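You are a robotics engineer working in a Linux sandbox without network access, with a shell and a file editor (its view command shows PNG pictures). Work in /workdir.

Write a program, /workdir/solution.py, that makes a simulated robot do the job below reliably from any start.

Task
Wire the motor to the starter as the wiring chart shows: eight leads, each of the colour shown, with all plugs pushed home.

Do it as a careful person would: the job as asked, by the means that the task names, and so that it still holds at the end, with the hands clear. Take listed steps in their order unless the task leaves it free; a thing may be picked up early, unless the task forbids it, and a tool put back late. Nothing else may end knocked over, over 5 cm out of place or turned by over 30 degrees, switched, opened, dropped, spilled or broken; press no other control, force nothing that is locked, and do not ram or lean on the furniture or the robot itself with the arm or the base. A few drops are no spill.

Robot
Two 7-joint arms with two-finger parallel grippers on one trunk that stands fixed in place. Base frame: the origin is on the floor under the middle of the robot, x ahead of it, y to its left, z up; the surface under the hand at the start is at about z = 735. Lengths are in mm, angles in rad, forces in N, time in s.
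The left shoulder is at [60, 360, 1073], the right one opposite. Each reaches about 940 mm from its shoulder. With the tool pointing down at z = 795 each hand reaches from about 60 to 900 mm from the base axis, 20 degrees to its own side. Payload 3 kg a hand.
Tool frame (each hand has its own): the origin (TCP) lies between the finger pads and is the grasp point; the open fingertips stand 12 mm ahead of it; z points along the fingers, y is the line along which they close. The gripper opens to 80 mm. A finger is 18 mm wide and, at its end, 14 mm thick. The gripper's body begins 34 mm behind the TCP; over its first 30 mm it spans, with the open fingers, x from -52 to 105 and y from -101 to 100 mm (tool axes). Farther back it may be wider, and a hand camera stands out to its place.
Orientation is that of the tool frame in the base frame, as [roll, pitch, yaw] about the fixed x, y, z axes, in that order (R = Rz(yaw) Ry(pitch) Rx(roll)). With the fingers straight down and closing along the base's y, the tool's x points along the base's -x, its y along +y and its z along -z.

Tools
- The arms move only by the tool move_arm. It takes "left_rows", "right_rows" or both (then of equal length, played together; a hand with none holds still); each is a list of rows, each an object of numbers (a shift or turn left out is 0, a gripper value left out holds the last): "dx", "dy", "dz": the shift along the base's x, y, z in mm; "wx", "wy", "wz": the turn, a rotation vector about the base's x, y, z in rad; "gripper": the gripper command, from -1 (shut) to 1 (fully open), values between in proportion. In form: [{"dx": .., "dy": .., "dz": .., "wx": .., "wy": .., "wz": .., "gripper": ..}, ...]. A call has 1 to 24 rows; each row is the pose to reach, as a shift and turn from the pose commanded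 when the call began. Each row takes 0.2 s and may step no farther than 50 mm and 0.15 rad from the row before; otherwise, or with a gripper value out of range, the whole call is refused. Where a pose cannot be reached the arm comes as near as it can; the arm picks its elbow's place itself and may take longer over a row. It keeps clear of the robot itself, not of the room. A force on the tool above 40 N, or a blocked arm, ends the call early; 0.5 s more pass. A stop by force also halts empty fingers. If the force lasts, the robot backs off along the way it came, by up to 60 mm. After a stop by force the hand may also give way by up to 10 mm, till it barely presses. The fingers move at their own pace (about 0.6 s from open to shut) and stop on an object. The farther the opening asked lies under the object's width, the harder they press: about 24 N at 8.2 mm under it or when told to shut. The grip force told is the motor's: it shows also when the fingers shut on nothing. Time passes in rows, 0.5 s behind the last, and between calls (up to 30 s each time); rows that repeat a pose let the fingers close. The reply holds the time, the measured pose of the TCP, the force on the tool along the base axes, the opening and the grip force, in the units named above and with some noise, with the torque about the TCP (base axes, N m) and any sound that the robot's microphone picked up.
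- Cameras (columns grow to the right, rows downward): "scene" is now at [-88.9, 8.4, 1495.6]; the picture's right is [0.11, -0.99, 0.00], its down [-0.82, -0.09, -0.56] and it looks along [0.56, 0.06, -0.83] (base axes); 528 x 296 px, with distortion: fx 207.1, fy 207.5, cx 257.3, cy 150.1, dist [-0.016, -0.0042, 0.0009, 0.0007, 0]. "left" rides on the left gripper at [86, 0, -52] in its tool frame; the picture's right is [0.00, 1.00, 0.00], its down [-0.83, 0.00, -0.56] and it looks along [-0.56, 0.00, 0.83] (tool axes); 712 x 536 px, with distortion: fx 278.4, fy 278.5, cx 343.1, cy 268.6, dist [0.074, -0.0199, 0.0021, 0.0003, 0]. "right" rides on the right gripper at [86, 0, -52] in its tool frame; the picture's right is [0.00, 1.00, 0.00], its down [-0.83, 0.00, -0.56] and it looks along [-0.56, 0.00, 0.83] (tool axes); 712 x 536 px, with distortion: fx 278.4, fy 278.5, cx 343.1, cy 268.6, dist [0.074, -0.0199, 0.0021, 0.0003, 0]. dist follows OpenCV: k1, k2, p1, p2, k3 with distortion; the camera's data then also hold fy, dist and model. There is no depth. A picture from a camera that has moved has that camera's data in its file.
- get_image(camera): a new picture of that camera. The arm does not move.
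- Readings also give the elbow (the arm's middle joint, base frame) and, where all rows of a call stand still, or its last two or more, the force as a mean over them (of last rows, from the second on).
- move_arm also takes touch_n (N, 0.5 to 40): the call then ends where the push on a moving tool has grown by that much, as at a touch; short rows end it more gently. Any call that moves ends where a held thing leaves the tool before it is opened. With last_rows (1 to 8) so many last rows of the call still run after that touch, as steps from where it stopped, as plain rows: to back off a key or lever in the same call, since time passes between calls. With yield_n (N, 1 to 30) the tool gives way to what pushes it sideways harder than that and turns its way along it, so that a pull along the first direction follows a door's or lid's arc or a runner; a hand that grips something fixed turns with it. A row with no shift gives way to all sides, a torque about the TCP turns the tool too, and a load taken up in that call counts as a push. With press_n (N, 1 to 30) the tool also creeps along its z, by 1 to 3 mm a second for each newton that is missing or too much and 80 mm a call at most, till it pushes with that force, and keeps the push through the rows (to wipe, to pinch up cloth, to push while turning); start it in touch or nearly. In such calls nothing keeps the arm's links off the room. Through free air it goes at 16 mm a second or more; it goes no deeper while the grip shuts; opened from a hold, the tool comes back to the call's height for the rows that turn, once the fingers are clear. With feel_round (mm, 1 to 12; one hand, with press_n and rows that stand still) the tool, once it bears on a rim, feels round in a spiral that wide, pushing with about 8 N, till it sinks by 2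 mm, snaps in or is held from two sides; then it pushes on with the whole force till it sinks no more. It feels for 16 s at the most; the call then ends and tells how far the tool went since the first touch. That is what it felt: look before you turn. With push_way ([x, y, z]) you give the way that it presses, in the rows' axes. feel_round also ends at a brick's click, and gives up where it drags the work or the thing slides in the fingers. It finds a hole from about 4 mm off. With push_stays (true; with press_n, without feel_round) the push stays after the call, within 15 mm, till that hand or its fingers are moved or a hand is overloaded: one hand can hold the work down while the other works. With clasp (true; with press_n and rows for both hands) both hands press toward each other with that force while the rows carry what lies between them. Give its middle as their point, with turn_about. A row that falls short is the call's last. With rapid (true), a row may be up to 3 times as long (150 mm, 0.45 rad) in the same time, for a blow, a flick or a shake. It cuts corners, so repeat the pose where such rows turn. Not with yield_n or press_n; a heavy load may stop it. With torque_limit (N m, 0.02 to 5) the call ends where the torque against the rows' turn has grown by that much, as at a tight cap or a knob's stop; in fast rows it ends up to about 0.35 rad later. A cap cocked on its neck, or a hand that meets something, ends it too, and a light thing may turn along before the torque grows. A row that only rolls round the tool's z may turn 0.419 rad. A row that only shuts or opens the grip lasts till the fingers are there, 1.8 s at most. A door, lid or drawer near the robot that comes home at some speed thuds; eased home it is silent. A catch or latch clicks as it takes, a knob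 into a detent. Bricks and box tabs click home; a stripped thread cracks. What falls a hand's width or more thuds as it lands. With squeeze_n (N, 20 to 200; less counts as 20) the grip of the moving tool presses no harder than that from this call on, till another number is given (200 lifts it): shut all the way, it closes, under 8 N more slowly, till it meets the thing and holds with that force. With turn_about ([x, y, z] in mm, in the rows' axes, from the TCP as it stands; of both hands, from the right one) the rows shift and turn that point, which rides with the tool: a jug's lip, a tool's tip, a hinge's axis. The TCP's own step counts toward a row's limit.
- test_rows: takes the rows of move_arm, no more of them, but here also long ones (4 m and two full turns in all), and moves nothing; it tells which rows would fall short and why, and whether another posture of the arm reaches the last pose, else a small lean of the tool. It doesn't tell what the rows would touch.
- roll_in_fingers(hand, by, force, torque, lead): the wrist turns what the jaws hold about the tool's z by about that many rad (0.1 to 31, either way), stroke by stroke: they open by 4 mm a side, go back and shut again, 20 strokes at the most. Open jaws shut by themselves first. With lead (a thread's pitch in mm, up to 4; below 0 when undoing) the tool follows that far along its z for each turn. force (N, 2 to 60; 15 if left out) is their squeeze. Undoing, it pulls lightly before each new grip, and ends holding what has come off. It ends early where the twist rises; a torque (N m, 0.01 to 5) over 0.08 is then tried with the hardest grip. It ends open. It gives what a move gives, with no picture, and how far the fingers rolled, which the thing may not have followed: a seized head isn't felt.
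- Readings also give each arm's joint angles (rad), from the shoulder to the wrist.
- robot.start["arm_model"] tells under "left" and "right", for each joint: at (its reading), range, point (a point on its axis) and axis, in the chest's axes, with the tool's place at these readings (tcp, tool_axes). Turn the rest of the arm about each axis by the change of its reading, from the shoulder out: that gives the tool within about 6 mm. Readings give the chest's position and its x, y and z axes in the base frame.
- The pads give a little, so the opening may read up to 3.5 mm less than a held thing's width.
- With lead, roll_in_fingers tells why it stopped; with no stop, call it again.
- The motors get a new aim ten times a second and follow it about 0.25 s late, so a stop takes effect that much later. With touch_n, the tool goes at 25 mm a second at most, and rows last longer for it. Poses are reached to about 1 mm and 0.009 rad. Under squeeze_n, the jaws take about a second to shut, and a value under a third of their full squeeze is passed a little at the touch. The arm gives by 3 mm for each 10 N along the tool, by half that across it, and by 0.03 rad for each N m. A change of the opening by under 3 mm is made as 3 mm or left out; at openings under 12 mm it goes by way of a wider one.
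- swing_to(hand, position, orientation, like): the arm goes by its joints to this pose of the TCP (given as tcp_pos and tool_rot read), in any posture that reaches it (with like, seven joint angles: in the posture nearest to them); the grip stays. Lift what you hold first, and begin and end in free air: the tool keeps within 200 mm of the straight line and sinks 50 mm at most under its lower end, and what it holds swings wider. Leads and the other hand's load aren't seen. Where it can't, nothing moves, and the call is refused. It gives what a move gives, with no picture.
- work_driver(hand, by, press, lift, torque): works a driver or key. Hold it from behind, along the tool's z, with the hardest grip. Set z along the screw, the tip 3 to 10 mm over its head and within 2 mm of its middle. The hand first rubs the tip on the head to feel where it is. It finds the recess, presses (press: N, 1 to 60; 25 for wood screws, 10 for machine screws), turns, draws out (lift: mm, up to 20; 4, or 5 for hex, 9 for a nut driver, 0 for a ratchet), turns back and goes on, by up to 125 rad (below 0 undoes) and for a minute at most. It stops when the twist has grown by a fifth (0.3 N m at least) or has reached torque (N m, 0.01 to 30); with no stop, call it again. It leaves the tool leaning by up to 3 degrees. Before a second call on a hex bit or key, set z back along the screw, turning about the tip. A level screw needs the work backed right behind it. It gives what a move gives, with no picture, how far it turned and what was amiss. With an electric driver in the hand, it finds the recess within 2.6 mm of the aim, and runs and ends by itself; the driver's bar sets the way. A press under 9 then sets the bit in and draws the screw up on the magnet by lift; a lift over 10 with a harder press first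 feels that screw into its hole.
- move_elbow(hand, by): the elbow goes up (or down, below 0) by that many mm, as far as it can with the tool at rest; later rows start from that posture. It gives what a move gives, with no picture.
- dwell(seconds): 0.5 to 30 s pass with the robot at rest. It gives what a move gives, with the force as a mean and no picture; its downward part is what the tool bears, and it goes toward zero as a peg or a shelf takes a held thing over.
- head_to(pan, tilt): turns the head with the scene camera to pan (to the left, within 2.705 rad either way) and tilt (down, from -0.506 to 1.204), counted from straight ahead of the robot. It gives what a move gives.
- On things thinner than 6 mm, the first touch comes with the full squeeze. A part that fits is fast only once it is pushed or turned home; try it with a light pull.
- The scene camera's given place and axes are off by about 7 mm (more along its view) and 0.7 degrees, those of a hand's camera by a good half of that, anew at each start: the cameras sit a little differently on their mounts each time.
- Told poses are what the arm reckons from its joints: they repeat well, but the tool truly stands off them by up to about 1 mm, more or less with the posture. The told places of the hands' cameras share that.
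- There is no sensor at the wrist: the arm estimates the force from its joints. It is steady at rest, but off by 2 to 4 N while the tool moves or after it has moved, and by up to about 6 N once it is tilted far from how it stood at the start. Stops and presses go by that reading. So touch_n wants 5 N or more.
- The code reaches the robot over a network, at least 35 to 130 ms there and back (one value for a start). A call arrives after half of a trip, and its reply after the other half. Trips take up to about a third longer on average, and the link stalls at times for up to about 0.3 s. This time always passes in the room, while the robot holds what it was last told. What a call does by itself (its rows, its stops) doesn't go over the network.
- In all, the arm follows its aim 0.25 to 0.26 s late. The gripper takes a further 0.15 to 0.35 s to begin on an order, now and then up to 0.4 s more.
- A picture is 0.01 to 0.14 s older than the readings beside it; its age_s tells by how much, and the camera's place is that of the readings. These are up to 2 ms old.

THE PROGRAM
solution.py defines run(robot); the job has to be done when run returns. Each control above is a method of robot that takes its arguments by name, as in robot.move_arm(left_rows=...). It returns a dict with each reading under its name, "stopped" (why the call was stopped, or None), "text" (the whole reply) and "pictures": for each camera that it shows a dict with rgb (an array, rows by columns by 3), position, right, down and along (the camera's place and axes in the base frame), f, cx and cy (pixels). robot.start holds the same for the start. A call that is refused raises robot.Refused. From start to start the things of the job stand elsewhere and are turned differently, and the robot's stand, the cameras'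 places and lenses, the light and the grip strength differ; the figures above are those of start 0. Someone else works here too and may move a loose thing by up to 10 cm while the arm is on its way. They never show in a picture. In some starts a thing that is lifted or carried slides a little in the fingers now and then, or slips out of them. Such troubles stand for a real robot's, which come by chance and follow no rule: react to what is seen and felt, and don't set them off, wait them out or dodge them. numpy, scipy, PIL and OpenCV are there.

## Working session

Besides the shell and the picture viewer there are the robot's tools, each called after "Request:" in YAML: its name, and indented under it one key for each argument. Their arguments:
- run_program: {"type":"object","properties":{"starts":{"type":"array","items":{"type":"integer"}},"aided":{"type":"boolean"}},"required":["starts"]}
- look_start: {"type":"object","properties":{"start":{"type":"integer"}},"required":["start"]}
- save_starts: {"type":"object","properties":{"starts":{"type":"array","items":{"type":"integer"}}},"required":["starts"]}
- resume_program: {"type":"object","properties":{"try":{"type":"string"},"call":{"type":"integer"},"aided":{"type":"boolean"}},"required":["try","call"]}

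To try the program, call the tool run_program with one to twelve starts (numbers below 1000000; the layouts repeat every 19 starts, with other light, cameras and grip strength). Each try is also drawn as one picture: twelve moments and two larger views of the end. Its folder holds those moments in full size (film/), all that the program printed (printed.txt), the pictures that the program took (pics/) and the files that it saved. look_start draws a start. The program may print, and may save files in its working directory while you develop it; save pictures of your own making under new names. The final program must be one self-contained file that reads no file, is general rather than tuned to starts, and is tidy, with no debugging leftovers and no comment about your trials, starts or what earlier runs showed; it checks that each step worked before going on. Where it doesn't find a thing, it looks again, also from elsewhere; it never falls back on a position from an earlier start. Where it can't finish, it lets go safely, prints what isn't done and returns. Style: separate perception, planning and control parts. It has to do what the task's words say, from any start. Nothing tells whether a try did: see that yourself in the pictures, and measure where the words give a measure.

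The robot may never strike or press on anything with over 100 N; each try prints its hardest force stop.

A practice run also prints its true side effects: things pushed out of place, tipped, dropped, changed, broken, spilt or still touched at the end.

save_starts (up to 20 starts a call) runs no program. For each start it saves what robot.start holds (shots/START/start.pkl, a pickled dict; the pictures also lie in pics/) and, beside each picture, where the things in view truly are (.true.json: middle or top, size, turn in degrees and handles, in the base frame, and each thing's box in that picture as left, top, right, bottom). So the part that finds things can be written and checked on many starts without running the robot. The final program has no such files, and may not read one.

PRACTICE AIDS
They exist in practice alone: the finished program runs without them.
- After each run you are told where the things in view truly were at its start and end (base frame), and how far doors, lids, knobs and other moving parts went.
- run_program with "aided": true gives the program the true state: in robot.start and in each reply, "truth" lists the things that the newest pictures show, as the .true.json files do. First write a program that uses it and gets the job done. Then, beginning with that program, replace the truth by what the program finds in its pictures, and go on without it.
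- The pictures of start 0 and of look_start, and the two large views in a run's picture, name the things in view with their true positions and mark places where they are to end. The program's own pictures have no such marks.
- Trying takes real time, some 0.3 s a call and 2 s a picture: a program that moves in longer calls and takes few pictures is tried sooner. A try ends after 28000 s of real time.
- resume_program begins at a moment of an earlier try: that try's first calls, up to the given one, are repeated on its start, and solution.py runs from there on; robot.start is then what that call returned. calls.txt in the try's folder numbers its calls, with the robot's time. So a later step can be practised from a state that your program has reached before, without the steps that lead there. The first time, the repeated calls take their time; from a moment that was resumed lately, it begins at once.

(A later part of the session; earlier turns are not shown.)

Request:
run_program:
  starts: [11,2,17,19,20,22,23,24,25,28,30,33]
  aided: true

```text
start 11: the program crashed; ended at 6 s after 4 calls; force stops 0; side effects: none; picture: runs/022_start11/film.png
truly, at the start (base frame, mm): red patch lead middle [489.0, 383.0, 738.0]; red plug middle [607.0, 360.0, 741.0], turned 61.0 degrees; red plug middle [572.0, 297.0, 741.0], turned 61.0 degrees; yellow patch lead middle [435.0, -319.0, 737.0]; yellow plug middle [553.0, -303.0, 741.0], turned 81.0 degrees; yellow plug middle [541.0, -373.0, 741.0], turned 81.0 degrees; blue patch lead middle [490.0, 246.0, 738.0]; blue plug middle [609.0, 251.0, 741.0], turned 75.0 degrees; blue plug middle [590.0, 181.0, 741.0], turned 75.0 degrees; yellow patch lead middle [484.0, 111.0, 738.0]; yellow plug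 middle [600.0, 141.0, 741.0], turned 87.0 degrees; yellow plug middle [596.0, 69.0, 741.0], turned 87.0 degrees; blue patch lead middle [410.0, -66.0, 737.0]; blue plug middle [528.0, -41.0, 741.0], turned 91.0 degrees; blue plug middle [518.0, -108.0, 741.0], turned 83.0 degrees; red patch lead middle [503.0, -223.0, 738.0]
truly, at the end (base frame, mm): red patch lead middle [489.0, 383.0, 738.0]; red plug middle [607.0, 360.0, 741.0], turned 61.0 degrees; red plug middle [572.0, 297.0, 741.0], turned 61.0 degrees; yellow patch lead middle [435.0, -319.0, 737.0]; yellow plug middle [553.0, -303.0, 741.0], turned 81.0 degrees; yellow plug middle [541.0, -373.0, 741.0], turned 81.0 degrees; blue patch lead middle [490.0, 246.0, 738.0]; blue plug middle [609.0, 251.0, 741.0], turned 75.0 degrees; blue plug middle [590.0, 181.0, 741.0], turned 75.0 degrees; yellow patch lead middle [484.0, 111.0, 738.0]; yellow plug middle [600.0, 141.0, 741.0], turned 87.0 degrees; yellow plug middle [596.0, 69.0, 741.0], turned 87.0 degrees; blue patch lead middle [410.0, -66.0, 737.0]; blue plug middle [528.0, -41.0, 741.0], turned 91.0 degrees; blue plug middle [518.0, -108.0, 741.0], turned 83.0 degrees; red patch lead middle [503.0, -223.0, 738.0]
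Traceback (most recent call last):
  File "solution.py", line 1508, in run
    Job(robot).run()
    ~~~~~~~~~~~~~~^^
  File "solution.py", line 1490, in run
    self.set_up()
    ~~~~~~~~~~~^^
  File "solution.py", line 1386, in set_up
    self.calibrate_hands()
    ~~~~~~~~~~~~~~~~~~~~^^
  File "solution.py", line 1348, in calibrate_hands
    boxes = self.calibrate_hand(1, 0), self.calibrate_hand(-1, 1)
            ~~~~~~~~~~~~~~~~~~~^^^^^^
  File "solution.py", line 1332, in calibrate_hand
    frames = self.find_boxes(side)
  File "solution.py", line 1325, in find_boxes
    if frames := find_socket_rows(View(hand.picture(), Calibration())):
                                       ~~~~~~~~~~~~^^
  File "solution.py", line 988, in picture
    keep(self, self.rig.readings)  #DEV
    ~~~~^^^^^^^^^^^^^^^^^^^^^^^^^
  File "solution.py", line 1521, in keep
    pos=arm.position, axes=arm.axes.as_rotvec(), gap=arm.gap), f)
        ^^^^^^^^^^^^
  File "solution.py", line 965, in position
    return self.calibration.to_bench(self.reading("tcp_pos"))
                                     ~~~~~~~~~~~~^^^^^^^^^^^
  File "solution.py", line 961, in reading
    return self.rig.readings[f"{self.name}_{key}"]
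           ~~~~~~~~~~~~~~~~~^^^^^^^^^^^^^^^^^^^^^^
KeyError: 'left_tcp_pos'

start 2: the program crashed; ended at 7 s after 4 calls; force stops 0; side effects: none; picture: runs/022_start2/film.png
truly, at the start (base frame, mm): red patch lead middle [392.0, 282.0, 738.0]; red plug middle [512.0, 303.0, 741.0], turned 82.0 degrees; red plug middle [497.0, 232.0, 741.0], turned 87.0 degrees; yellow patch lead middle [400.0, -410.0, 738.0]; yellow plug middle [513.0, -370.0, 741.0], turned 92.0 degrees; yellow plug middle [515.0, -442.0, 741.0], turned 92.0 degrees; blue patch lead middle [414.0, 161.0, 738.0]; blue plug middle [527.0, 197.0, 741.0], turned 90.0 degrees; blue plug middle [527.0, 125.0, 741.0], turned 90.0 degrees; yellow patch lead middle [329.0, 112.0, 738.0]; yellow plug middle [439.0, 161.0, 741.0], turned 100.0 degrees; yellow plug middle [445.0, 91.0, 741.0], turned 97.0 degrees; blue patch lead middle [370.0, -183.0, 738.0]; blue plug middle [481.0, -138.0, 741.0], turned 94.0 degrees; blue plug middle [487.0, -210.0, 741.0], turned 94.0 degrees; red patch lead middle [381.0, -297.0, 738.0]
truly, at the end (base frame, mm): red patch lead middle [392.0, 282.0, 738.0]; red plug middle [512.0, 303.0, 741.0], turned 82.0 degrees; red plug middle [497.0, 232.0, 741.0], turned 87.0 degrees; yellow patch lead middle [400.0, -410.0, 738.0]; yellow plug middle [513.0, -370.0, 741.0], turned 92.0 degrees; yellow plug middle [515.0, -442.0, 741.0], turned 92.0 degrees; blue patch lead middle [414.0, 161.0, 738.0]; blue plug middle [527.0, 197.0, 741.0], turned 90.0 degrees; blue plug middle [527.0, 125.0, 741.0], turned 90.0 degrees; yellow patch lead middle [329.0, 112.0, 738.0]; yellow plug middle [439.0, 161.0, 741.0], turned 100.0 degrees; yellow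 plug middle [445.0, 91.0, 741.0], turned 97.0 degrees; blue patch lead middle [370.0, -183.0, 738.0]; blue plug middle [481.0, -138.0, 741.0], turned 94.0 degrees; blue plug middle [487.0, -210.0, 741.0], turned 94.0 degrees; red patch lead middle [381.0, -297.0, 738.0]
Traceback (most recent call last):
  File "solution.py", line 1508, in run
    Job(robot).run()
    ~~~~~~~~~~~~~~^^
  File "solution.py", line 1490, in run
    self.set_up()
    ~~~~~~~~~~~^^
  File "solution.py", line 1386, in set_up
    self.calibrate_hands()
    ~~~~~~~~~~~~~~~~~~~~^^
  File "solution.py", line 1348, in calibrate_hands
    boxes = self.calibrate_hand(1, 0), self.calibrate_hand(-1, 1)
            ~~~~~~~~~~~~~~~~~~~^^^^^^
  File "solution.py", line 1332, in calibrate_hand
    frames = self.find_boxes(side)
  File "solution.py", line 1325, in find_boxes
    if frames := find_socket_rows(View(hand.picture(), Calibration())):
                                       ~~~~~~~~~~~~^^
  File "solution.py", line 988, in picture
    keep(self, self.rig.readings)  #DEV
    ~~~~^^^^^^^^^^^^^^^^^^^^^^^^^
  File "solution.py", line 1521, in keep
    pos=arm.position, axes=arm.axes.as_rotvec(), gap=arm.gap), f)
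        ^^^^^^^^^^^^
  File "solution.py", line 965, in position
    return self.calibration.to_bench(self.reading("tcp_pos"))
                                     ~~~~~~~~~~~~^^^^^^^^^^^
  File "solution.py", line 961, in reading
    return self.rig.readings[f"{self.name}_{key}"]
           ~~~~~~~~~~~~~~~~~^^^^^^^^^^^^^^^^^^^^^^
KeyError: 'left_tcp_pos'

start 17: the program crashed; ended at 7 s after 4 calls; force stops 0; side effects: none; picture: runs/022_start17/film.png
truly, at the start (base frame, mm): red patch lead middle [454.0, 317.0, 738.0]; red plug middle [574.0, 316.0, 741.0], turned 72.0 degrees; red plug middle [552.0, 247.0, 741.0], turned 72.0 degrees; yellow patch lead middle [446.0, -471.0, 738.0]; yellow plug middle [520.0, -377.0, 741.0], turned 124.0 degrees; yellow plug middle [560.0, -437.0, 741.0], turned 124.0 degrees; blue patch lead middle [431.0, 164.0, 738.0]; blue plug middle [545.0, 197.0, 741.0], turned 88.0 degrees; blue plug middle [543.0, 125.0, 741.0], turned 88.0 degrees; yellow patch lead middle [445.0, 59.0, 738.0]; yellow plug middle [563.0, 81.0, 741.0], turned 83.0 degrees; yellow plug middle [554.0, 9.0, 741.0], turned 83.0 degrees; blue patch lead middle [437.0, -188.0, 738.0]; blue plug middle [545.0, -137.0, 741.0], turned 98.0 degrees; blue plug middle [555.0, -208.0, 741.0], turned 98.0 degrees; red patch lead middle [420.0, -279.0, 738.0]
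truly, at the end (base frame, mm): red patch lead middle [454.0, 317.0, 738.0]; red plug middle [574.0, 316.0, 741.0], turned 72.0 degrees; red plug middle [552.0, 247.0, 741.0], turned 72.0 degrees; yellow patch lead middle [446.0, -471.0, 738.0]; yellow plug middle [520.0, -377.0, 741.0], turned 124.0 degrees; yellow plug middle [560.0, -437.0, 741.0], turned 124.0 degrees; blue patch lead middle [431.0, 164.0, 738.0]; blue plug middle [545.0, 197.0, 741.0], turned 88.0 degrees; blue plug middle [543.0, 125.0, 741.0], turned 88.0 degrees; yellow patch lead middle [445.0, 59.0, 738.0]; yellow plug middle [563.0, 81.0, 741.0], turned 83.0 degrees; yellow plug middle [554.0, 9.0, 741.0], turned 83.0 degrees; blue patch lead middle [437.0, -188.0, 738.0]; blue plug middle [545.0, -137.0, 741.0], turned 98.0 degrees; blue plug middle [555.0, -208.0, 741.0], turned 98.0 degrees; red patch lead middle [420.0, -279.0, 738.0]
Traceback (most recent call last):
  File "solution.py", line 1508, in run
    Job(robot).run()
    ~~~~~~~~~~~~~~^^
  File "solution.py", line 1490, in run
    self.set_up()
    ~~~~~~~~~~~^^
  File "solution.py", line 1386, in set_up
    self.calibrate_hands()
    ~~~~~~~~~~~~~~~~~~~~^^
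  File "solution.py", line 1348, in calibrate_hands
    boxes = self.calibrate_hand(1, 0), self.calibrate_hand(-1, 1)
            ~~~~~~~~~~~~~~~~~~~^^^^^^
  File "solution.py", line 1332, in calibrate_hand
    frames = self.find_boxes(side)
  File "solution.py", line 1325, in find_boxes
    if frames := find_socket_rows(View(hand.picture(), Calibration())):
                                       ~~~~~~~~~~~~^^
  File "solution.py", line 988, in picture
    keep(self, self.rig.readings)  #DEV
    ~~~~^^^^^^^^^^^^^^^^^^^^^^^^^
  File "solution.py", line 1521, in keep
    pos=arm.position, axes=arm.axes.as_rotvec(), gap=arm.gap), f)
        ^^^^^^^^^^^^
  File "solution.py", line 965, in position
    return self.calibration.to_bench(self.reading("tcp_pos"))
                                     ~~~~~~~~~~~~^^^^^^^^^^^
  File "solution.py", line 961, in reading
    return self.rig.readings[f"{self.name}_{key}"]
           ~~~~~~~~~~~~~~~~~^^^^^^^^^^^^^^^^^^^^^^
KeyError: 'left_tcp_pos'

start 19: the program crashed; ended at 9 s after 4 calls; force stops 0; side effects: none; picture: runs/022_start19/film.png
truly, at the start (base frame, mm): red patch lead middle [356.0, 338.0, 739.0]; red plug middle [467.0, 382.0, 741.0], turned 94.0 degrees; red plug middle [471.0, 310.0, 741.0], turned 94.0 degrees; yellow patch lead middle [289.0, -204.0, 733.0]; yellow plug middle [395.0, -149.0, 741.0], turned 100.0 degrees; yellow plug middle [407.0, -219.0, 741.0], turned 100.0 degrees; blue patch lead middle [392.0, 290.0, 738.0]; blue plug middle [498.0, 344.0, 741.0], turned 99.0 degrees; blue plug middle [510.0, 273.0, 741.0], turned 99.0 degrees; yellow patch lead middle [374.0, 180.0, 738.0]; yellow plug middle [484.0, 227.0, 741.0], turned 96.0 degrees; yellow plug middle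 [491.0, 156.0, 741.0], turned 96.0 degrees; blue patch lead middle [323.0, -6.0, 737.0]; blue plug middle [410.0, 77.0, 741.0], turned 116.0 degrees; blue plug middle [441.0, 11.0, 741.0], turned 116.0 degrees; red patch lead middle [401.0, -122.0, 738.0]
truly, at the end (base frame, mm): red patch lead middle [356.0, 338.0, 739.0]; red plug middle [467.0, 382.0, 741.0], turned 94.0 degrees; red plug middle [471.0, 310.0, 741.0], turned 94.0 degrees; yellow patch lead middle [289.0, -204.0, 733.0]; yellow plug middle [395.0, -149.0, 741.0], turned 100.0 degrees; yellow plug middle [407.0, -219.0, 741.0], turned 100.0 degrees; blue patch lead middle [392.0, 290.0, 738.0]; blue plug middle [498.0, 344.0, 741.0], turned 99.0 degrees; blue plug middle [510.0, 273.0, 741.0], turned 99.0 degrees; yellow patch lead middle [374.0, 180.0, 738.0]; yellow plug middle [484.0, 227.0, 741.0], turned 96.0 degrees; yellow plug middle [491.0, 156.0, 741.0], turned 96.0 degrees; blue patch lead middle [323.0, -6.0, 737.0]; blue plug middle [410.0, 77.0, 741.0], turned 116.0 degrees; blue plug middle [441.0, 11.0, 741.0], turned 116.0 degrees; red patch lead middle [401.0, -122.0, 738.0]
Traceback (most recent call last):
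  File "solution.py", line 1508, in run
    Job(robot).run()
    ~~~~~~~~~~~~~~^^
  File "solution.py", line 1490, in run
    self.set_up()
    ~~~~~~~~~~~^^
  File "solution.py", line 1386, in set_up
    self.calibrate_hands()
    ~~~~~~~~~~~~~~~~~~~~^^
  File "solution.py", line 1348, in calibrate_hands
    boxes = self.calibrate_hand(1, 0), self.calibrate_hand(-1, 1)
            ~~~~~~~~~~~~~~~~~~~^^^^^^
  File "solution.py", line 1332, in calibrate_hand
    frames = self.find_boxes(side)
  File "solution.py", line 1325, in find_boxes
    if frames := find_socket_rows(View(hand.picture(), Calibration())):
                                       ~~~~~~~~~~~~^^
  File "solution.py", line 988, in picture
    keep(self, self.rig.readings)  #DEV
    ~~~~^^^^^^^^^^^^^^^^^^^^^^^^^
  File "solution.py", line 1521, in keep
    pos=arm.position, axes=arm.axes.as_rotvec(), gap=arm.gap), f)
        ^^^^^^^^^^^^
  File "solution.py", line 965, in position
    return self.calibration.to_bench(self.reading("tcp_pos"))
                                     ~~~~~~~~~~~~^^^^^^^^^^^
  File "solution.py", line 961, in reading
    return self.rig.readings[f"{self.name}_{key}"]
           ~~~~~~~~~~~~~~~~~^^^^^^^^^^^^^^^^^^^^^^
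KeyError: 'left_tcp_pos'

start 20: the program crashed; ended at 7 s after 4 calls; force stops 0; side effects: none; picture: runs/022_start20/film.png
truly, at the start (base frame, mm): red patch lead middle [443.0, 394.0, 738.0]; red plug middle [573.0, 386.0, 741.0], turned 72.0 degrees; red plug middle [508.0, 291.0, 741.0], turned 52.0 degrees; yellow patch lead middle [406.0, -271.0, 736.0]; yellow plug middle [524.0, -249.0, 741.0], turned 83.0 degrees; yellow plug middle [515.0, -320.0, 741.0], turned 83.0 degrees; blue patch lead middle [514.0, 311.0, 738.0]; blue plug middle [628.0, 347.0, 741.0], turned 90.0 degrees; blue plug middle [627.0, 275.0, 741.0], turned 90.0 degrees; yellow patch lead middle [461.0, 200.0, 738.0]; yellow plug middle [576.0, 233.0, 741.0], turned 88.0 degrees; yellow plug middle [574.0, 161.0, 741.0], turned 88.0 degrees; blue patch lead middle [429.0, -80.0, 738.0]; blue plug middle [500.0, 15.0, 741.0], turned 124.0 degrees; blue plug middle [543.0, -44.0, 741.0], turned 127.0 degrees; red patch lead middle [449.0, -91.0, 739.0]
truly, at the end (base frame, mm): red patch lead middle [443.0, 394.0, 738.0]; red plug middle [573.0, 386.0, 741.0], turned 72.0 degrees; red plug middle [508.0, 291.0, 741.0], turned 52.0 degrees; yellow patch lead middle [406.0, -271.0, 736.0]; yellow plug middle [524.0, -249.0, 741.0], turned 83.0 degrees; yellow plug middle [515.0, -320.0, 741.0], turned 83.0 degrees; blue patch lead middle [514.0, 311.0, 738.0]; blue plug middle [628.0, 347.0, 741.0], turned 90.0 degrees; blue plug middle [627.0, 275.0, 741.0], turned 90.0 degrees; yellow patch lead middle [461.0, 200.0, 738.0]; yellow plug middle [576.0, 233.0, 741.0], turned 88.0 degrees; yellow plug middle [574.0, 161.0, 741.0], turned 88.0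 degrees; blue patch lead middle [429.0, -80.0, 738.0]; blue plug middle [500.0, 15.0, 741.0], turned 124.0 degrees; blue plug middle [543.0, -44.0, 741.0], turned 127.0 degrees; red patch lead middle [449.0, -91.0, 739.0]
Traceback (most recent call last):
  File "solution.py", line 1508, in run
    Job(robot).run()
    ~~~~~~~~~~~~~~^^
  File "solution.py", line 1490, in run
    self.set_up()
    ~~~~~~~~~~~^^
  File "solution.py", line 1386, in set_up
    self.calibrate_hands()
    ~~~~~~~~~~~~~~~~~~~~^^
  File "solution.py", line 1348, in calibrate_hands
    boxes = self.calibrate_hand(1, 0), self.calibrate_hand(-1, 1)
            ~~~~~~~~~~~~~~~~~~~^^^^^^
  File "solution.py", line 1332, in calibrate_hand
    frames = self.find_boxes(side)
  File "solution.py", line 1325, in find_boxes
    if frames := find_socket_rows(View(hand.picture(), Calibration())):
                                       ~~~~~~~~~~~~^^
  File "solution.py", line 988, in picture
    keep(self, self.rig.readings)  #DEV
    ~~~~^^^^^^^^^^^^^^^^^^^^^^^^^
  File "solution.py", line 1521, in keep
    pos=arm.position, axes=arm.axes.as_rotvec(), gap=arm.gap), f)
        ^^^^^^^^^^^^
  File "solution.py", line 965, in position
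    return self.calibration.to_bench(self.reading("tcp_pos"))
                                     ~~~~~~~~~~~~^^^^^^^^^^^
  File "solution.py", line 961, in reading
    return self.rig.readings[f"{self.name}_{key}"]
           ~~~~~~~~~~~~~~~~~^^^^^^^^^^^^^^^^^^^^^^
KeyError: 'left_tcp_pos'

start 22: the program crashed; ended at 7 s after 4 calls; force stops 0; side effects: none; picture: runs/022_start22/film.png
truly, at the start (base frame, mm): red patch lead middle [340.0, 338.0, 738.0]; red plug middle [453.0, 374.0, 741.0], turned 90.0 degrees; red plug middle [454.0, 302.0, 741.0], turned 90.0 degrees; yellow patch lead middle [319.0, -261.0, 738.0]; yellow plug middle [437.0, -246.0, 741.0], turned 80.0 degrees; yellow plug middle [424.0, -317.0, 741.0], turned 80.0 degrees; blue patch lead middle [342.0, 233.0, 738.0]; blue plug middle [461.0, 242.0, 741.0], turned 77.0 degrees; blue plug middle [444.0, 172.0, 741.0], turned 77.0 degrees; yellow patch lead middle [350.0, 82.0, 738.0]; yellow plug middle [460.0, 128.0, 741.0], turned 95.0 degrees; yellow plug middle [467.0, 57.0, 741.0], turned 95.0 degrees; blue patch lead middle [327.0, -131.0, 738.0]; blue plug middle [439.0, -91.0, 741.0], turned 92.0 degrees; blue plug middle [443.0, -163.0, 741.0], turned 92.0 degrees; red patch lead middle [327.0, -147.0, 738.0]
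truly, at the end (base frame, mm): red patch lead middle [340.0, 338.0, 738.0]; red plug middle [453.0, 374.0, 741.0], turned 90.0 degrees; red plug middle [454.0, 302.0, 741.0], turned 90.0 degrees; yellow patch lead middle [319.0, -261.0, 738.0]; yellow plug middle [437.0, -246.0, 741.0], turned 80.0 degrees; yellow plug middle [424.0, -317.0, 741.0], turned 80.0 degrees; blue patch lead middle [342.0, 233.0, 738.0]; blue plug middle [461.0, 242.0, 741.0], turned 77.0 degrees; blue plug middle [444.0, 172.0, 741.0], turned 77.0 degrees; yellow patch lead middle [350.0, 82.0, 738.0]; yellow plug middle [460.0, 128.0, 741.0], turned 95.0 degrees; yellow plug middle [467.0, 57.0, 741.0], turned 95.0 degrees; blue patch lead middle [327.0, -131.0, 738.0]; blue plug middle [439.0, -91.0, 741.0], turned 92.0 degrees; blue plug middle [443.0, -163.0, 741.0], turned 92.0 degrees; red patch lead middle [327.0, -147.0, 738.0]
Traceback (most recent call last):
  File "solution.py", line 1508, in run
    Job(robot).run()
    ~~~~~~~~~~~~~~^^
  File "solution.py", line 1490, in run
    self.set_up()
    ~~~~~~~~~~~^^
  File "solution.py", line 1386, in set_up
    self.calibrate_hands()
    ~~~~~~~~~~~~~~~~~~~~^^
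  File "solution.py", line 1348, in calibrate_hands
    boxes = self.calibrate_hand(1, 0), self.calibrate_hand(-1, 1)
            ~~~~~~~~~~~~~~~~~~~^^^^^^
  File "solution.py", line 1332, in calibrate_hand
    frames = self.find_boxes(side)
  File "solution.py", line 1325, in find_boxes
    if frames := find_socket_rows(View(hand.picture(), Calibration())):
                                       ~~~~~~~~~~~~^^
  File "solution.py", line 988, in picture
    keep(self, self.rig.readings)  #DEV
    ~~~~^^^^^^^^^^^^^^^^^^^^^^^^^
  File "solution.py", line 1521, in keep
    pos=arm.position, axes=arm.axes.as_rotvec(), gap=arm.gap), f)
        ^^^^^^^^^^^^
  File "solution.py", line 965, in position
    return self.calibration.to_bench(self.reading("tcp_pos"))
                                     ~~~~~~~~~~~~^^^^^^^^^^^
  File "solution.py", line 961, in reading
    return self.rig.readings[f"{self.name}_{key}"]
           ~~~~~~~~~~~~~~~~~^^^^^^^^^^^^^^^^^^^^^^
KeyError: 'left_tcp_pos'

start 23: the program crashed; ended at 8 s after 4 calls; force stops 0; side effects: none; picture: runs/022_start23/film.png
truly, at the start (base frame, mm): red patch lead middle [338.0, 341.0, 739.0]; red plug middle [450.0, 383.0, 741.0], turned 93.0 degrees; red plug middle [454.0, 311.0, 741.0], turned 93.0 degrees; yellow patch lead middle [360.0, -268.0, 738.0]; yellow plug middle [478.0, -246.0, 741.0], turned 83.0 degrees; yellow plug middle [469.0, -318.0, 741.0], turned 83.0 degrees; blue patch lead middle [386.0, 306.0, 738.0]; blue plug middle [501.0, 340.0, 741.0], turned 89.0 degrees; blue plug middle [499.0, 268.0, 741.0], turned 89.0 degrees; yellow patch lead middle [390.0, 170.0, 738.0]; yellow plug middle [492.0, 232.0, 741.0], turned 103.0 degrees; yellow plug middle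 [509.0, 162.0, 741.0], turned 103.0 degrees; blue patch lead middle [377.0, -42.0, 738.0]; blue plug middle [491.0, -7.0, 741.0], turned 89.0 degrees; blue plug middle [490.0, -79.0, 741.0], turned 89.0 degrees; red patch lead middle [290.0, -151.0, 733.0]
truly, at the end (base frame, mm): red patch lead middle [338.0, 341.0, 739.0]; red plug middle [450.0, 383.0, 741.0], turned 93.0 degrees; red plug middle [454.0, 311.0, 741.0], turned 93.0 degrees; yellow patch lead middle [360.0, -268.0, 738.0]; yellow plug middle [478.0, -246.0, 741.0], turned 83.0 degrees; yellow plug middle [469.0, -318.0, 741.0], turned 83.0 degrees; blue patch lead middle [386.0, 306.0, 738.0]; blue plug middle [501.0, 340.0, 741.0], turned 89.0 degrees; blue plug middle [499.0, 268.0, 741.0], turned 89.0 degrees; yellow patch lead middle [390.0, 170.0, 738.0]; yellow plug middle [492.0, 232.0, 741.0], turned 103.0 degrees; yellow plug middle [509.0, 162.0, 741.0], turned 103.0 degrees; blue patch lead middle [377.0, -42.0, 738.0]; blue plug middle [491.0, -7.0, 741.0], turned 89.0 degrees; blue plug middle [490.0, -79.0, 741.0], turned 89.0 degrees; red patch lead middle [290.0, -151.0, 733.0]
Traceback (most recent call last):
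  File "solution.py", line 1508, in run
    Job(robot).run()
    ~~~~~~~~~~~~~~^^
  File "solution.py", line 1490, in run
    self.set_up()
    ~~~~~~~~~~~^^
  File "solution.py", line 1386, in set_up
    self.calibrate_hands()
    ~~~~~~~~~~~~~~~~~~~~^^
  File "solution.py", line 1348, in calibrate_hands
    boxes = self.calibrate_hand(1, 0), self.calibrate_hand(-1, 1)
            ~~~~~~~~~~~~~~~~~~~^^^^^^
  File "solution.py", line 1332, in calibrate_hand
    frames = self.find_boxes(side)
  File "solution.py", line 1325, in find_boxes
    if frames := find_socket_rows(View(hand.picture(), Calibration())):
                                       ~~~~~~~~~~~~^^
  File "solution.py", line 988, in picture
    keep(self, self.rig.readings)  #DEV
    ~~~~^^^^^^^^^^^^^^^^^^^^^^^^^
  File "solution.py", line 1521, in keep
    pos=arm.position, axes=arm.axes.as_rotvec(), gap=arm.gap), f)
        ^^^^^^^^^^^^
  File "solution.py", line 965, in position
    return self.calibration.to_bench(self.reading("tcp_pos"))
                                     ~~~~~~~~~~~~^^^^^^^^^^^
  File "solution.py", line 961, in reading
    return self.rig.readings[f"{self.name}_{key}"]
           ~~~~~~~~~~~~~~~~~^^^^^^^^^^^^^^^^^^^^^^
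KeyError: 'left_tcp_pos'

start 24: the program crashed; ended at 8 s after 4 calls; force stops 0; side effects: none; picture: runs/022_start24/film.png
truly, at the start (base frame, mm): red patch lead middle [454.0, 351.0, 739.0]; red plug middle [556.0, 410.0, 741.0], turned 104.0 degrees; red plug middle [572.0, 353.0, 741.0], turned 106.0 degrees; yellow patch lead middle [451.0, -337.0, 738.0]; yellow plug middle [559.0, -287.0, 741.0], turned 97.0 degrees; yellow plug middle [568.0, -359.0, 741.0], turned 97.0 degrees; blue patch lead middle [436.0, 273.0, 739.0]; blue plug middle [548.0, 289.0, 741.0], turned 78.0 degrees; blue plug middle [550.0, 232.0, 741.0], turned 87.0 degrees; yellow patch lead middle [432.0, 132.0, 738.0]; yellow plug middle [546.0, 169.0, 741.0], turned 90.0 degrees; yellow plug middle [547.0, 97.0, 741.0], turned 90.0 degrees; blue patch lead middle [386.0, -32.0, 739.0]; blue plug middle [503.0, -52.0, 741.0], turned 60.0 degrees; blue plug middle [469.0, -119.0, 741.0], turned 65.0 degrees; red patch lead middle [465.0, -115.0, 738.0]
truly, at the end (base frame, mm): red patch lead middle [454.0, 351.0, 739.0]; red plug middle [556.0, 410.0, 741.0], turned 104.0 degrees; red plug middle [572.0, 353.0, 741.0], turned 106.0 degrees; yellow patch lead middle [451.0, -337.0, 738.0]; yellow plug middle [559.0, -287.0, 741.0], turned 97.0 degrees; yellow plug middle [568.0, -359.0, 741.0], turned 97.0 degrees; blue patch lead middle [436.0, 273.0, 739.0]; blue plug middle [548.0, 289.0, 741.0], turned 78.0 degrees; blue plug middle [550.0, 232.0, 741.0], turned 87.0 degrees; yellow patch lead middle [432.0, 132.0, 738.0]; yellow plug middle [546.0, 169.0, 741.0], turned 90.0 degrees; yellow plug middle [547.0, 97.0, 741.0], turned 90.0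 degrees; blue patch lead middle [386.0, -32.0, 739.0]; blue plug middle [503.0, -52.0, 741.0], turned 60.0 degrees; blue plug middle [469.0, -119.0, 741.0], turned 65.0 degrees; red patch lead middle [465.0, -115.0, 738.0]
Traceback (most recent call last):
  File "solution.py", line 1508, in run
    Job(robot).run()
    ~~~~~~~~~~~~~~^^
  File "solution.py", line 1490, in run
    self.set_up()
    ~~~~~~~~~~~^^
  File "solution.py", line 1386, in set_up
    self.calibrate_hands()
    ~~~~~~~~~~~~~~~~~~~~^^
  File "solution.py", line 1348, in calibrate_hands
    boxes = self.calibrate_hand(1, 0), self.calibrate_hand(-1, 1)
            ~~~~~~~~~~~~~~~~~~~^^^^^^
  File "solution.py", line 1332, in calibrate_hand
    frames = self.find_boxes(side)
  File "solution.py", line 1325, in find_boxes
    if frames := find_socket_rows(View(hand.picture(), Calibration())):
                                       ~~~~~~~~~~~~^^
  File "solution.py", line 988, in picture
    keep(self, self.rig.readings)  #DEV
    ~~~~^^^^^^^^^^^^^^^^^^^^^^^^^
  File "solution.py", line 1521, in keep
    pos=arm.position, axes=arm.axes.as_rotvec(), gap=arm.gap), f)
        ^^^^^^^^^^^^
  File "solution.py", line 965, in position
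    return self.calibration.to_bench(self.reading("tcp_pos"))
                                     ~~~~~~~~~~~~^^^^^^^^^^^
  File "solution.py", line 961, in reading
    return self.rig.readings[f"{self.name}_{key}"]
           ~~~~~~~~~~~~~~~~~^^^^^^^^^^^^^^^^^^^^^^
KeyError: 'left_tcp_pos'

start 25: the program crashed; ended at 6 s after 4 calls; force stops 0; side effects: none; picture: runs/022_start25/film.png
truly, at the start (base frame, mm): red patch lead middle [428.0, 308.0, 738.0]; red plug middle [548.0, 311.0, 741.0], turned 74.0 degrees; red plug middle [528.0, 242.0, 741.0], turned 74.0 degrees; yellow patch lead middle [430.0, -465.0, 738.0]; yellow plug middle [512.0, -378.0, 741.0], turned 119.0 degrees; yellow plug middle [547.0, -441.0, 741.0], turned 119.0 degrees; blue patch lead middle [459.0, 172.0, 738.0]; blue plug middle [574.0, 205.0, 741.0], turned 88.0 degrees; blue plug middle [572.0, 133.0, 741.0], turned 88.0 degrees; yellow patch lead middle [444.0, 45.0, 738.0]; yellow plug middle [553.0, 93.0, 741.0], turned 96.0 degrees; yellow plug middle [561.0, 21.0, 741.0], turned 96.0 degrees; blue patch lead middle [391.0, -164.0, 737.0]; blue plug middle [505.0, -129.0, 741.0], turned 90.0 degrees; blue plug middle [505.0, -200.0, 741.0], turned 90.0 degrees; red patch lead middle [372.0, -299.0, 737.0]
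truly, at the end (base frame, mm): red patch lead middle [428.0, 308.0, 738.0]; red plug middle [548.0, 311.0, 741.0], turned 74.0 degrees; red plug middle [528.0, 242.0, 741.0], turned 74.0 degrees; yellow patch lead middle [430.0, -465.0, 738.0]; yellow plug middle [512.0, -378.0, 741.0], turned 119.0 degrees; yellow plug middle [547.0, -441.0, 741.0], turned 119.0 degrees; blue patch lead middle [459.0, 172.0, 738.0]; blue plug middle [574.0, 205.0, 741.0], turned 88.0 degrees; blue plug middle [572.0, 133.0, 741.0], turned 88.0 degrees; yellow patch lead middle [444.0, 45.0, 738.0]; yellow plug middle [553.0, 93.0, 741.0], turned 96.0 degrees; yellow plug middle [561.0, 21.0, 741.0], turned 96.0 degrees; blue patch lead middle [391.0, -164.0, 737.0]; blue plug middle [505.0, -129.0, 741.0], turned 90.0 degrees; blue plug middle [505.0, -200.0, 741.0], turned 90.0 degrees; red patch lead middle [372.0, -299.0, 737.0]
Traceback (most recent call last):
  File "solution.py", line 1508, in run
    Job(robot).run()
    ~~~~~~~~~~~~~~^^
  File "solution.py", line 1490, in run
    self.set_up()
    ~~~~~~~~~~~^^
  File "solution.py", line 1386, in set_up
    self.calibrate_hands()
    ~~~~~~~~~~~~~~~~~~~~^^
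  File "solution.py", line 1348, in calibrate_hands
    boxes = self.calibrate_hand(1, 0), self.calibrate_hand(-1, 1)
            ~~~~~~~~~~~~~~~~~~~^^^^^^
  File "solution.py", line 1332, in calibrate_hand
    frames = self.find_boxes(side)
  File "solution.py", line 1325, in find_boxes
    if frames := find_socket_rows(View(hand.picture(), Calibration())):
                                       ~~~~~~~~~~~~^^
  File "solution.py", line 988, in picture
    keep(self, self.rig.readings)  #DEV
    ~~~~^^^^^^^^^^^^^^^^^^^^^^^^^
  File "solution.py", line 1521, in keep
    pos=arm.position, axes=arm.axes.as_rotvec(), gap=arm.gap), f)
        ^^^^^^^^^^^^
  File "solution.py", line 965, in position
    return self.calibration.to_bench(self.reading("tcp_pos"))
                                     ~~~~~~~~~~~~^^^^^^^^^^^
  File "solution.py", line 961, in reading
    return self.rig.readings[f"{self.name}_{key}"]
           ~~~~~~~~~~~~~~~~~^^^^^^^^^^^^^^^^^^^^^^
KeyError: 'left_tcp_pos'

start 28: the program crashed; ended at 8 s after 4 calls; force stops 0; side effects: none; picture: runs/022_start28/film.png
truly, at the start (base frame, mm): red patch lead middle [348.0, 339.0, 737.0]; red plug middle [467.0, 349.0, 741.0], turned 77.0 degrees; red plug middle [451.0, 278.0, 741.0], turned 77.0 degrees; yellow patch lead middle [308.0, -323.0, 736.0]; yellow plug middle [427.0, -330.0, 741.0], turned 69.0 degrees; yellow plug middle [401.0, -397.0, 741.0], turned 69.0 degrees; blue patch lead middle [397.0, 210.0, 738.0]; blue plug middle [513.0, 240.0, 741.0], turned 87.0 degrees; blue plug middle [509.0, 168.0, 741.0], turned 87.0 degrees; yellow patch lead middle [350.0, 74.0, 738.0]; yellow plug middle [454.0, 122.0, 741.0], turned 97.0 degrees; yellow plug middle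 [473.0, 52.0, 741.0], turned 92.0 degrees; blue patch lead middle [330.0, -113.0, 737.0]; blue plug middle [450.0, -114.0, 741.0], turned 72.0 degrees; blue plug middle [428.0, -182.0, 741.0], turned 72.0 degrees; red patch lead middle [377.0, -269.0, 738.0]
truly, at the end (base frame, mm): red patch lead middle [348.0, 339.0, 737.0]; red plug middle [467.0, 349.0, 741.0], turned 77.0 degrees; red plug middle [451.0, 278.0, 741.0], turned 77.0 degrees; yellow patch lead middle [308.0, -323.0, 736.0]; yellow plug middle [427.0, -330.0, 741.0], turned 69.0 degrees; yellow plug middle [401.0, -397.0, 741.0], turned 69.0 degrees; blue patch lead middle [397.0, 210.0, 738.0]; blue plug middle [513.0, 240.0, 741.0], turned 87.0 degrees; blue plug middle [509.0, 168.0, 741.0], turned 87.0 degrees; yellow patch lead middle [350.0, 74.0, 738.0]; yellow plug middle [454.0, 122.0, 741.0], turned 97.0 degrees; yellow plug middle [473.0, 52.0, 741.0], turned 92.0 degrees; blue patch lead middle [330.0, -113.0, 737.0]; blue plug middle [450.0, -114.0, 741.0], turned 72.0 degrees; blue plug middle [428.0, -182.0, 741.0], turned 72.0 degrees; red patch lead middle [377.0, -269.0, 738.0]
Traceback (most recent call last):
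  File "solution.py", line 1508, in run
    Job(robot).run()
    ~~~~~~~~~~~~~~^^
  File "solution.py", line 1490, in run
    self.set_up()
    ~~~~~~~~~~~^^
  File "solution.py", line 1386, in set_up
    self.calibrate_hands()
    ~~~~~~~~~~~~~~~~~~~~^^
  File "solution.py", line 1348, in calibrate_hands
    boxes = self.calibrate_hand(1, 0), self.calibrate_hand(-1, 1)
            ~~~~~~~~~~~~~~~~~~~^^^^^^
  File "solution.py", line 1332, in calibrate_hand
    frames = self.find_boxes(side)
  File "solution.py", line 1325, in find_boxes
    if frames := find_socket_rows(View(hand.picture(), Calibration())):
                                       ~~~~~~~~~~~~^^
  File "solution.py", line 988, in picture
    keep(self, self.rig.readings)  #DEV
    ~~~~^^^^^^^^^^^^^^^^^^^^^^^^^
  File "solution.py", line 1521, in keep
    pos=arm.position, axes=arm.axes.as_rotvec(), gap=arm.gap), f)
        ^^^^^^^^^^^^
  File "solution.py", line 965, in position
    return self.calibration.to_bench(self.reading("tcp_pos"))
                                     ~~~~~~~~~~~~^^^^^^^^^^^
  File "solution.py", line 961, in reading
    return self.rig.readings[f"{self.name}_{key}"]
           ~~~~~~~~~~~~~~~~~^^^^^^^^^^^^^^^^^^^^^^
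KeyError: 'left_tcp_pos'

start 30: the program crashed; ended at 7 s after 4 calls; force stops 0; side effects: none; picture: runs/022_start30/film.png
truly, at the start (base frame, mm): red patch lead middle [489.0, 383.0, 738.0]; red plug middle [607.0, 360.0, 741.0], turned 61.0 degrees; red plug middle [572.0, 297.0, 741.0], turned 61.0 degrees; yellow patch lead middle [435.0, -319.0, 737.0]; yellow plug middle [553.0, -303.0, 741.0], turned 81.0 degrees; yellow plug middle [541.0, -373.0, 741.0], turned 81.0 degrees; blue patch lead middle [490.0, 246.0, 738.0]; blue plug middle [609.0, 251.0, 741.0], turned 75.0 degrees; blue plug middle [590.0, 181.0, 741.0], turned 75.0 degrees; yellow patch lead middle [484.0, 111.0, 738.0]; yellow plug middle [600.0, 141.0, 741.0], turned 87.0 degrees; yellow plug middle [596.0, 69.0, 741.0], turned 87.0 degrees; blue patch lead middle [410.0, -66.0, 737.0]; blue plug middle [528.0, -41.0, 741.0], turned 91.0 degrees; blue plug middle [518.0, -108.0, 741.0], turned 83.0 degrees; red patch lead middle [503.0, -223.0, 738.0]
truly, at the end (base frame, mm): red patch lead middle [489.0, 383.0, 738.0]; red plug middle [607.0, 360.0, 741.0], turned 61.0 degrees; red plug middle [572.0, 297.0, 741.0], turned 61.0 degrees; yellow patch lead middle [435.0, -319.0, 737.0]; yellow plug middle [553.0, -303.0, 741.0], turned 81.0 degrees; yellow plug middle [541.0, -373.0, 741.0], turned 81.0 degrees; blue patch lead middle [490.0, 246.0, 738.0]; blue plug middle [609.0, 251.0, 741.0], turned 75.0 degrees; blue plug middle [590.0, 181.0, 741.0], turned 75.0 degrees; yellow patch lead middle [484.0, 111.0, 738.0]; yellow plug middle [600.0, 141.0, 741.0], turned 87.0 degrees; yellow plug middle [596.0, 69.0, 741.0], turned 87.0 degrees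; blue patch lead middle [410.0, -66.0, 737.0]; blue plug middle [528.0, -41.0, 741.0], turned 91.0 degrees; blue plug middle [518.0, -108.0, 741.0], turned 83.0 degrees; red patch lead middle [503.0, -223.0, 738.0]
Traceback (most recent call last):
  File "solution.py", line 1508, in run
    Job(robot).run()
    ~~~~~~~~~~~~~~^^
  File "solution.py", line 1490, in run
    self.set_up()
    ~~~~~~~~~~~^^
  File "solution.py", line 1386, in set_up
    self.calibrate_hands()
    ~~~~~~~~~~~~~~~~~~~~^^
  File "solution.py", line 1348, in calibrate_hands
    boxes = self.calibrate_hand(1, 0), self.calibrate_hand(-1, 1)
            ~~~~~~~~~~~~~~~~~~~^^^^^^
  File "solution.py", line 1332, in calibrate_hand
    frames = self.find_boxes(side)
  File "solution.py", line 1325, in find_boxes
    if frames := find_socket_rows(View(hand.picture(), Calibration())):
                                       ~~~~~~~~~~~~^^
  File "solution.py", line 988, in picture
    keep(self, self.rig.readings)  #DEV
    ~~~~^^^^^^^^^^^^^^^^^^^^^^^^^
  File "solution.py", line 1521, in keep
    pos=arm.position, axes=arm.axes.as_rotvec(), gap=arm.gap), f)
        ^^^^^^^^^^^^
  File "solution.py", line 965, in position
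    return self.calibration.to_bench(self.reading("tcp_pos"))
                                     ~~~~~~~~~~~~^^^^^^^^^^^
  File "solution.py", line 961, in reading
    return self.rig.readings[f"{self.name}_{key}"]
           ~~~~~~~~~~~~~~~~~^^^^^^^^^^^^^^^^^^^^^^
KeyError: 'left_tcp_pos'

start 33: the program crashed; ended at 8 s after 4 calls; force stops 0; side effects: none; picture: runs/022_start33/film.png
truly, at the start (base frame, mm): red patch lead middle [364.0, 404.0, 738.0]; red plug middle [484.0, 393.0, 741.0], turned 68.0 degrees; red plug middle [455.0, 326.0, 741.0], turned 66.0 degrees; yellow patch lead middle [355.0, -278.0, 737.0]; yellow plug middle [462.0, -226.0, 741.0], turned 98.0 degrees; yellow plug middle [473.0, -297.0, 741.0], turned 98.0 degrees; blue patch lead middle [414.0, 311.0, 738.0]; blue plug middle [527.0, 347.0, 741.0], turned 90.0 degrees; blue plug middle [527.0, 275.0, 741.0], turned 90.0 degrees; yellow patch lead middle [385.0, 177.0, 738.0]; yellow plug middle [497.0, 223.0, 741.0], turned 96.0 degrees; yellow plug middle [501.0, 151.0, 741.0], turned 92.0 degrees; blue patch lead middle [291.0, -11.0, 734.0]; blue plug middle [408.0, 12.0, 741.0], turned 84.0 degrees; blue plug middle [400.0, -60.0, 741.0], turned 84.0 degrees; red patch lead middle [339.0, -158.0, 737.0]
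truly, at the end (base frame, mm): red patch lead middle [364.0, 404.0, 738.0]; red plug middle [484.0, 393.0, 741.0], turned 68.0 degrees; red plug middle [455.0, 326.0, 741.0], turned 66.0 degrees; yellow patch lead middle [355.0, -278.0, 737.0]; yellow plug middle [462.0, -226.0, 741.0], turned 98.0 degrees; yellow plug middle [473.0, -297.0, 741.0], turned 98.0 degrees; blue patch lead middle [414.0, 311.0, 738.0]; blue plug middle [527.0, 347.0, 741.0], turned 90.0 degrees; blue plug middle [527.0, 275.0, 741.0], turned 90.0 degrees; yellow patch lead middle [385.0, 177.0, 738.0]; yellow plug middle [497.0, 223.0, 741.0], turned 96.0 degrees; yellow plug middle [501.0, 151.0, 741.0], turned 92.0 degrees; blue patch lead middle [291.0, -11.0, 734.0]; blue plug middle [408.0, 12.0, 741.0], turned 84.0 degrees; blue plug middle [400.0, -60.0, 741.0], turned 84.0 degrees; red patch lead middle [339.0, -158.0, 737.0]
Traceback (most recent call last):
  File "solution.py", line 1508, in run
    Job(robot).run()
    ~~~~~~~~~~~~~~^^
  File "solution.py", line 1490, in run
    self.set_up()
    ~~~~~~~~~~~^^
  File "solution.py", line 1386, in set_up
    self.calibrate_hands()
    ~~~~~~~~~~~~~~~~~~~~^^
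  File "solution.py", line 1348, in calibrate_hands
    boxes = self.calibrate_hand(1, 0), self.calibrate_hand(-1, 1)
            ~~~~~~~~~~~~~~~~~~~^^^^^^
  File "solution.py", line 1332, in calibrate_hand
    frames = self.find_boxes(side)
  File "solution.py", line 1325, in find_boxes
    if frames := find_socket_rows(View(hand.picture(), Calibration())):
                                       ~~~~~~~~~~~~^^
  File "solution.py", line 988, in picture
    keep(self, self.rig.readings)  #DEV
    ~~~~^^^^^^^^^^^^^^^^^^^^^^^^^
  File "solution.py", line 1521, in keep
    pos=arm.position, axes=arm.axes.as_rotvec(), gap=arm.gap), f)
        ^^^^^^^^^^^^
  File "solution.py", line 965, in position
    return self.calibration.to_bench(self.reading("tcp_pos"))
                                     ~~~~~~~~~~~~^^^^^^^^^^^
  File "solution.py", line 961, in reading
    return self.rig.readings[f"{self.name}_{key}"]
           ~~~~~~~~~~~~~~~~~^^^^^^^^^^^^^^^^^^^^^^
KeyError: 'left_tcp_pos'
```

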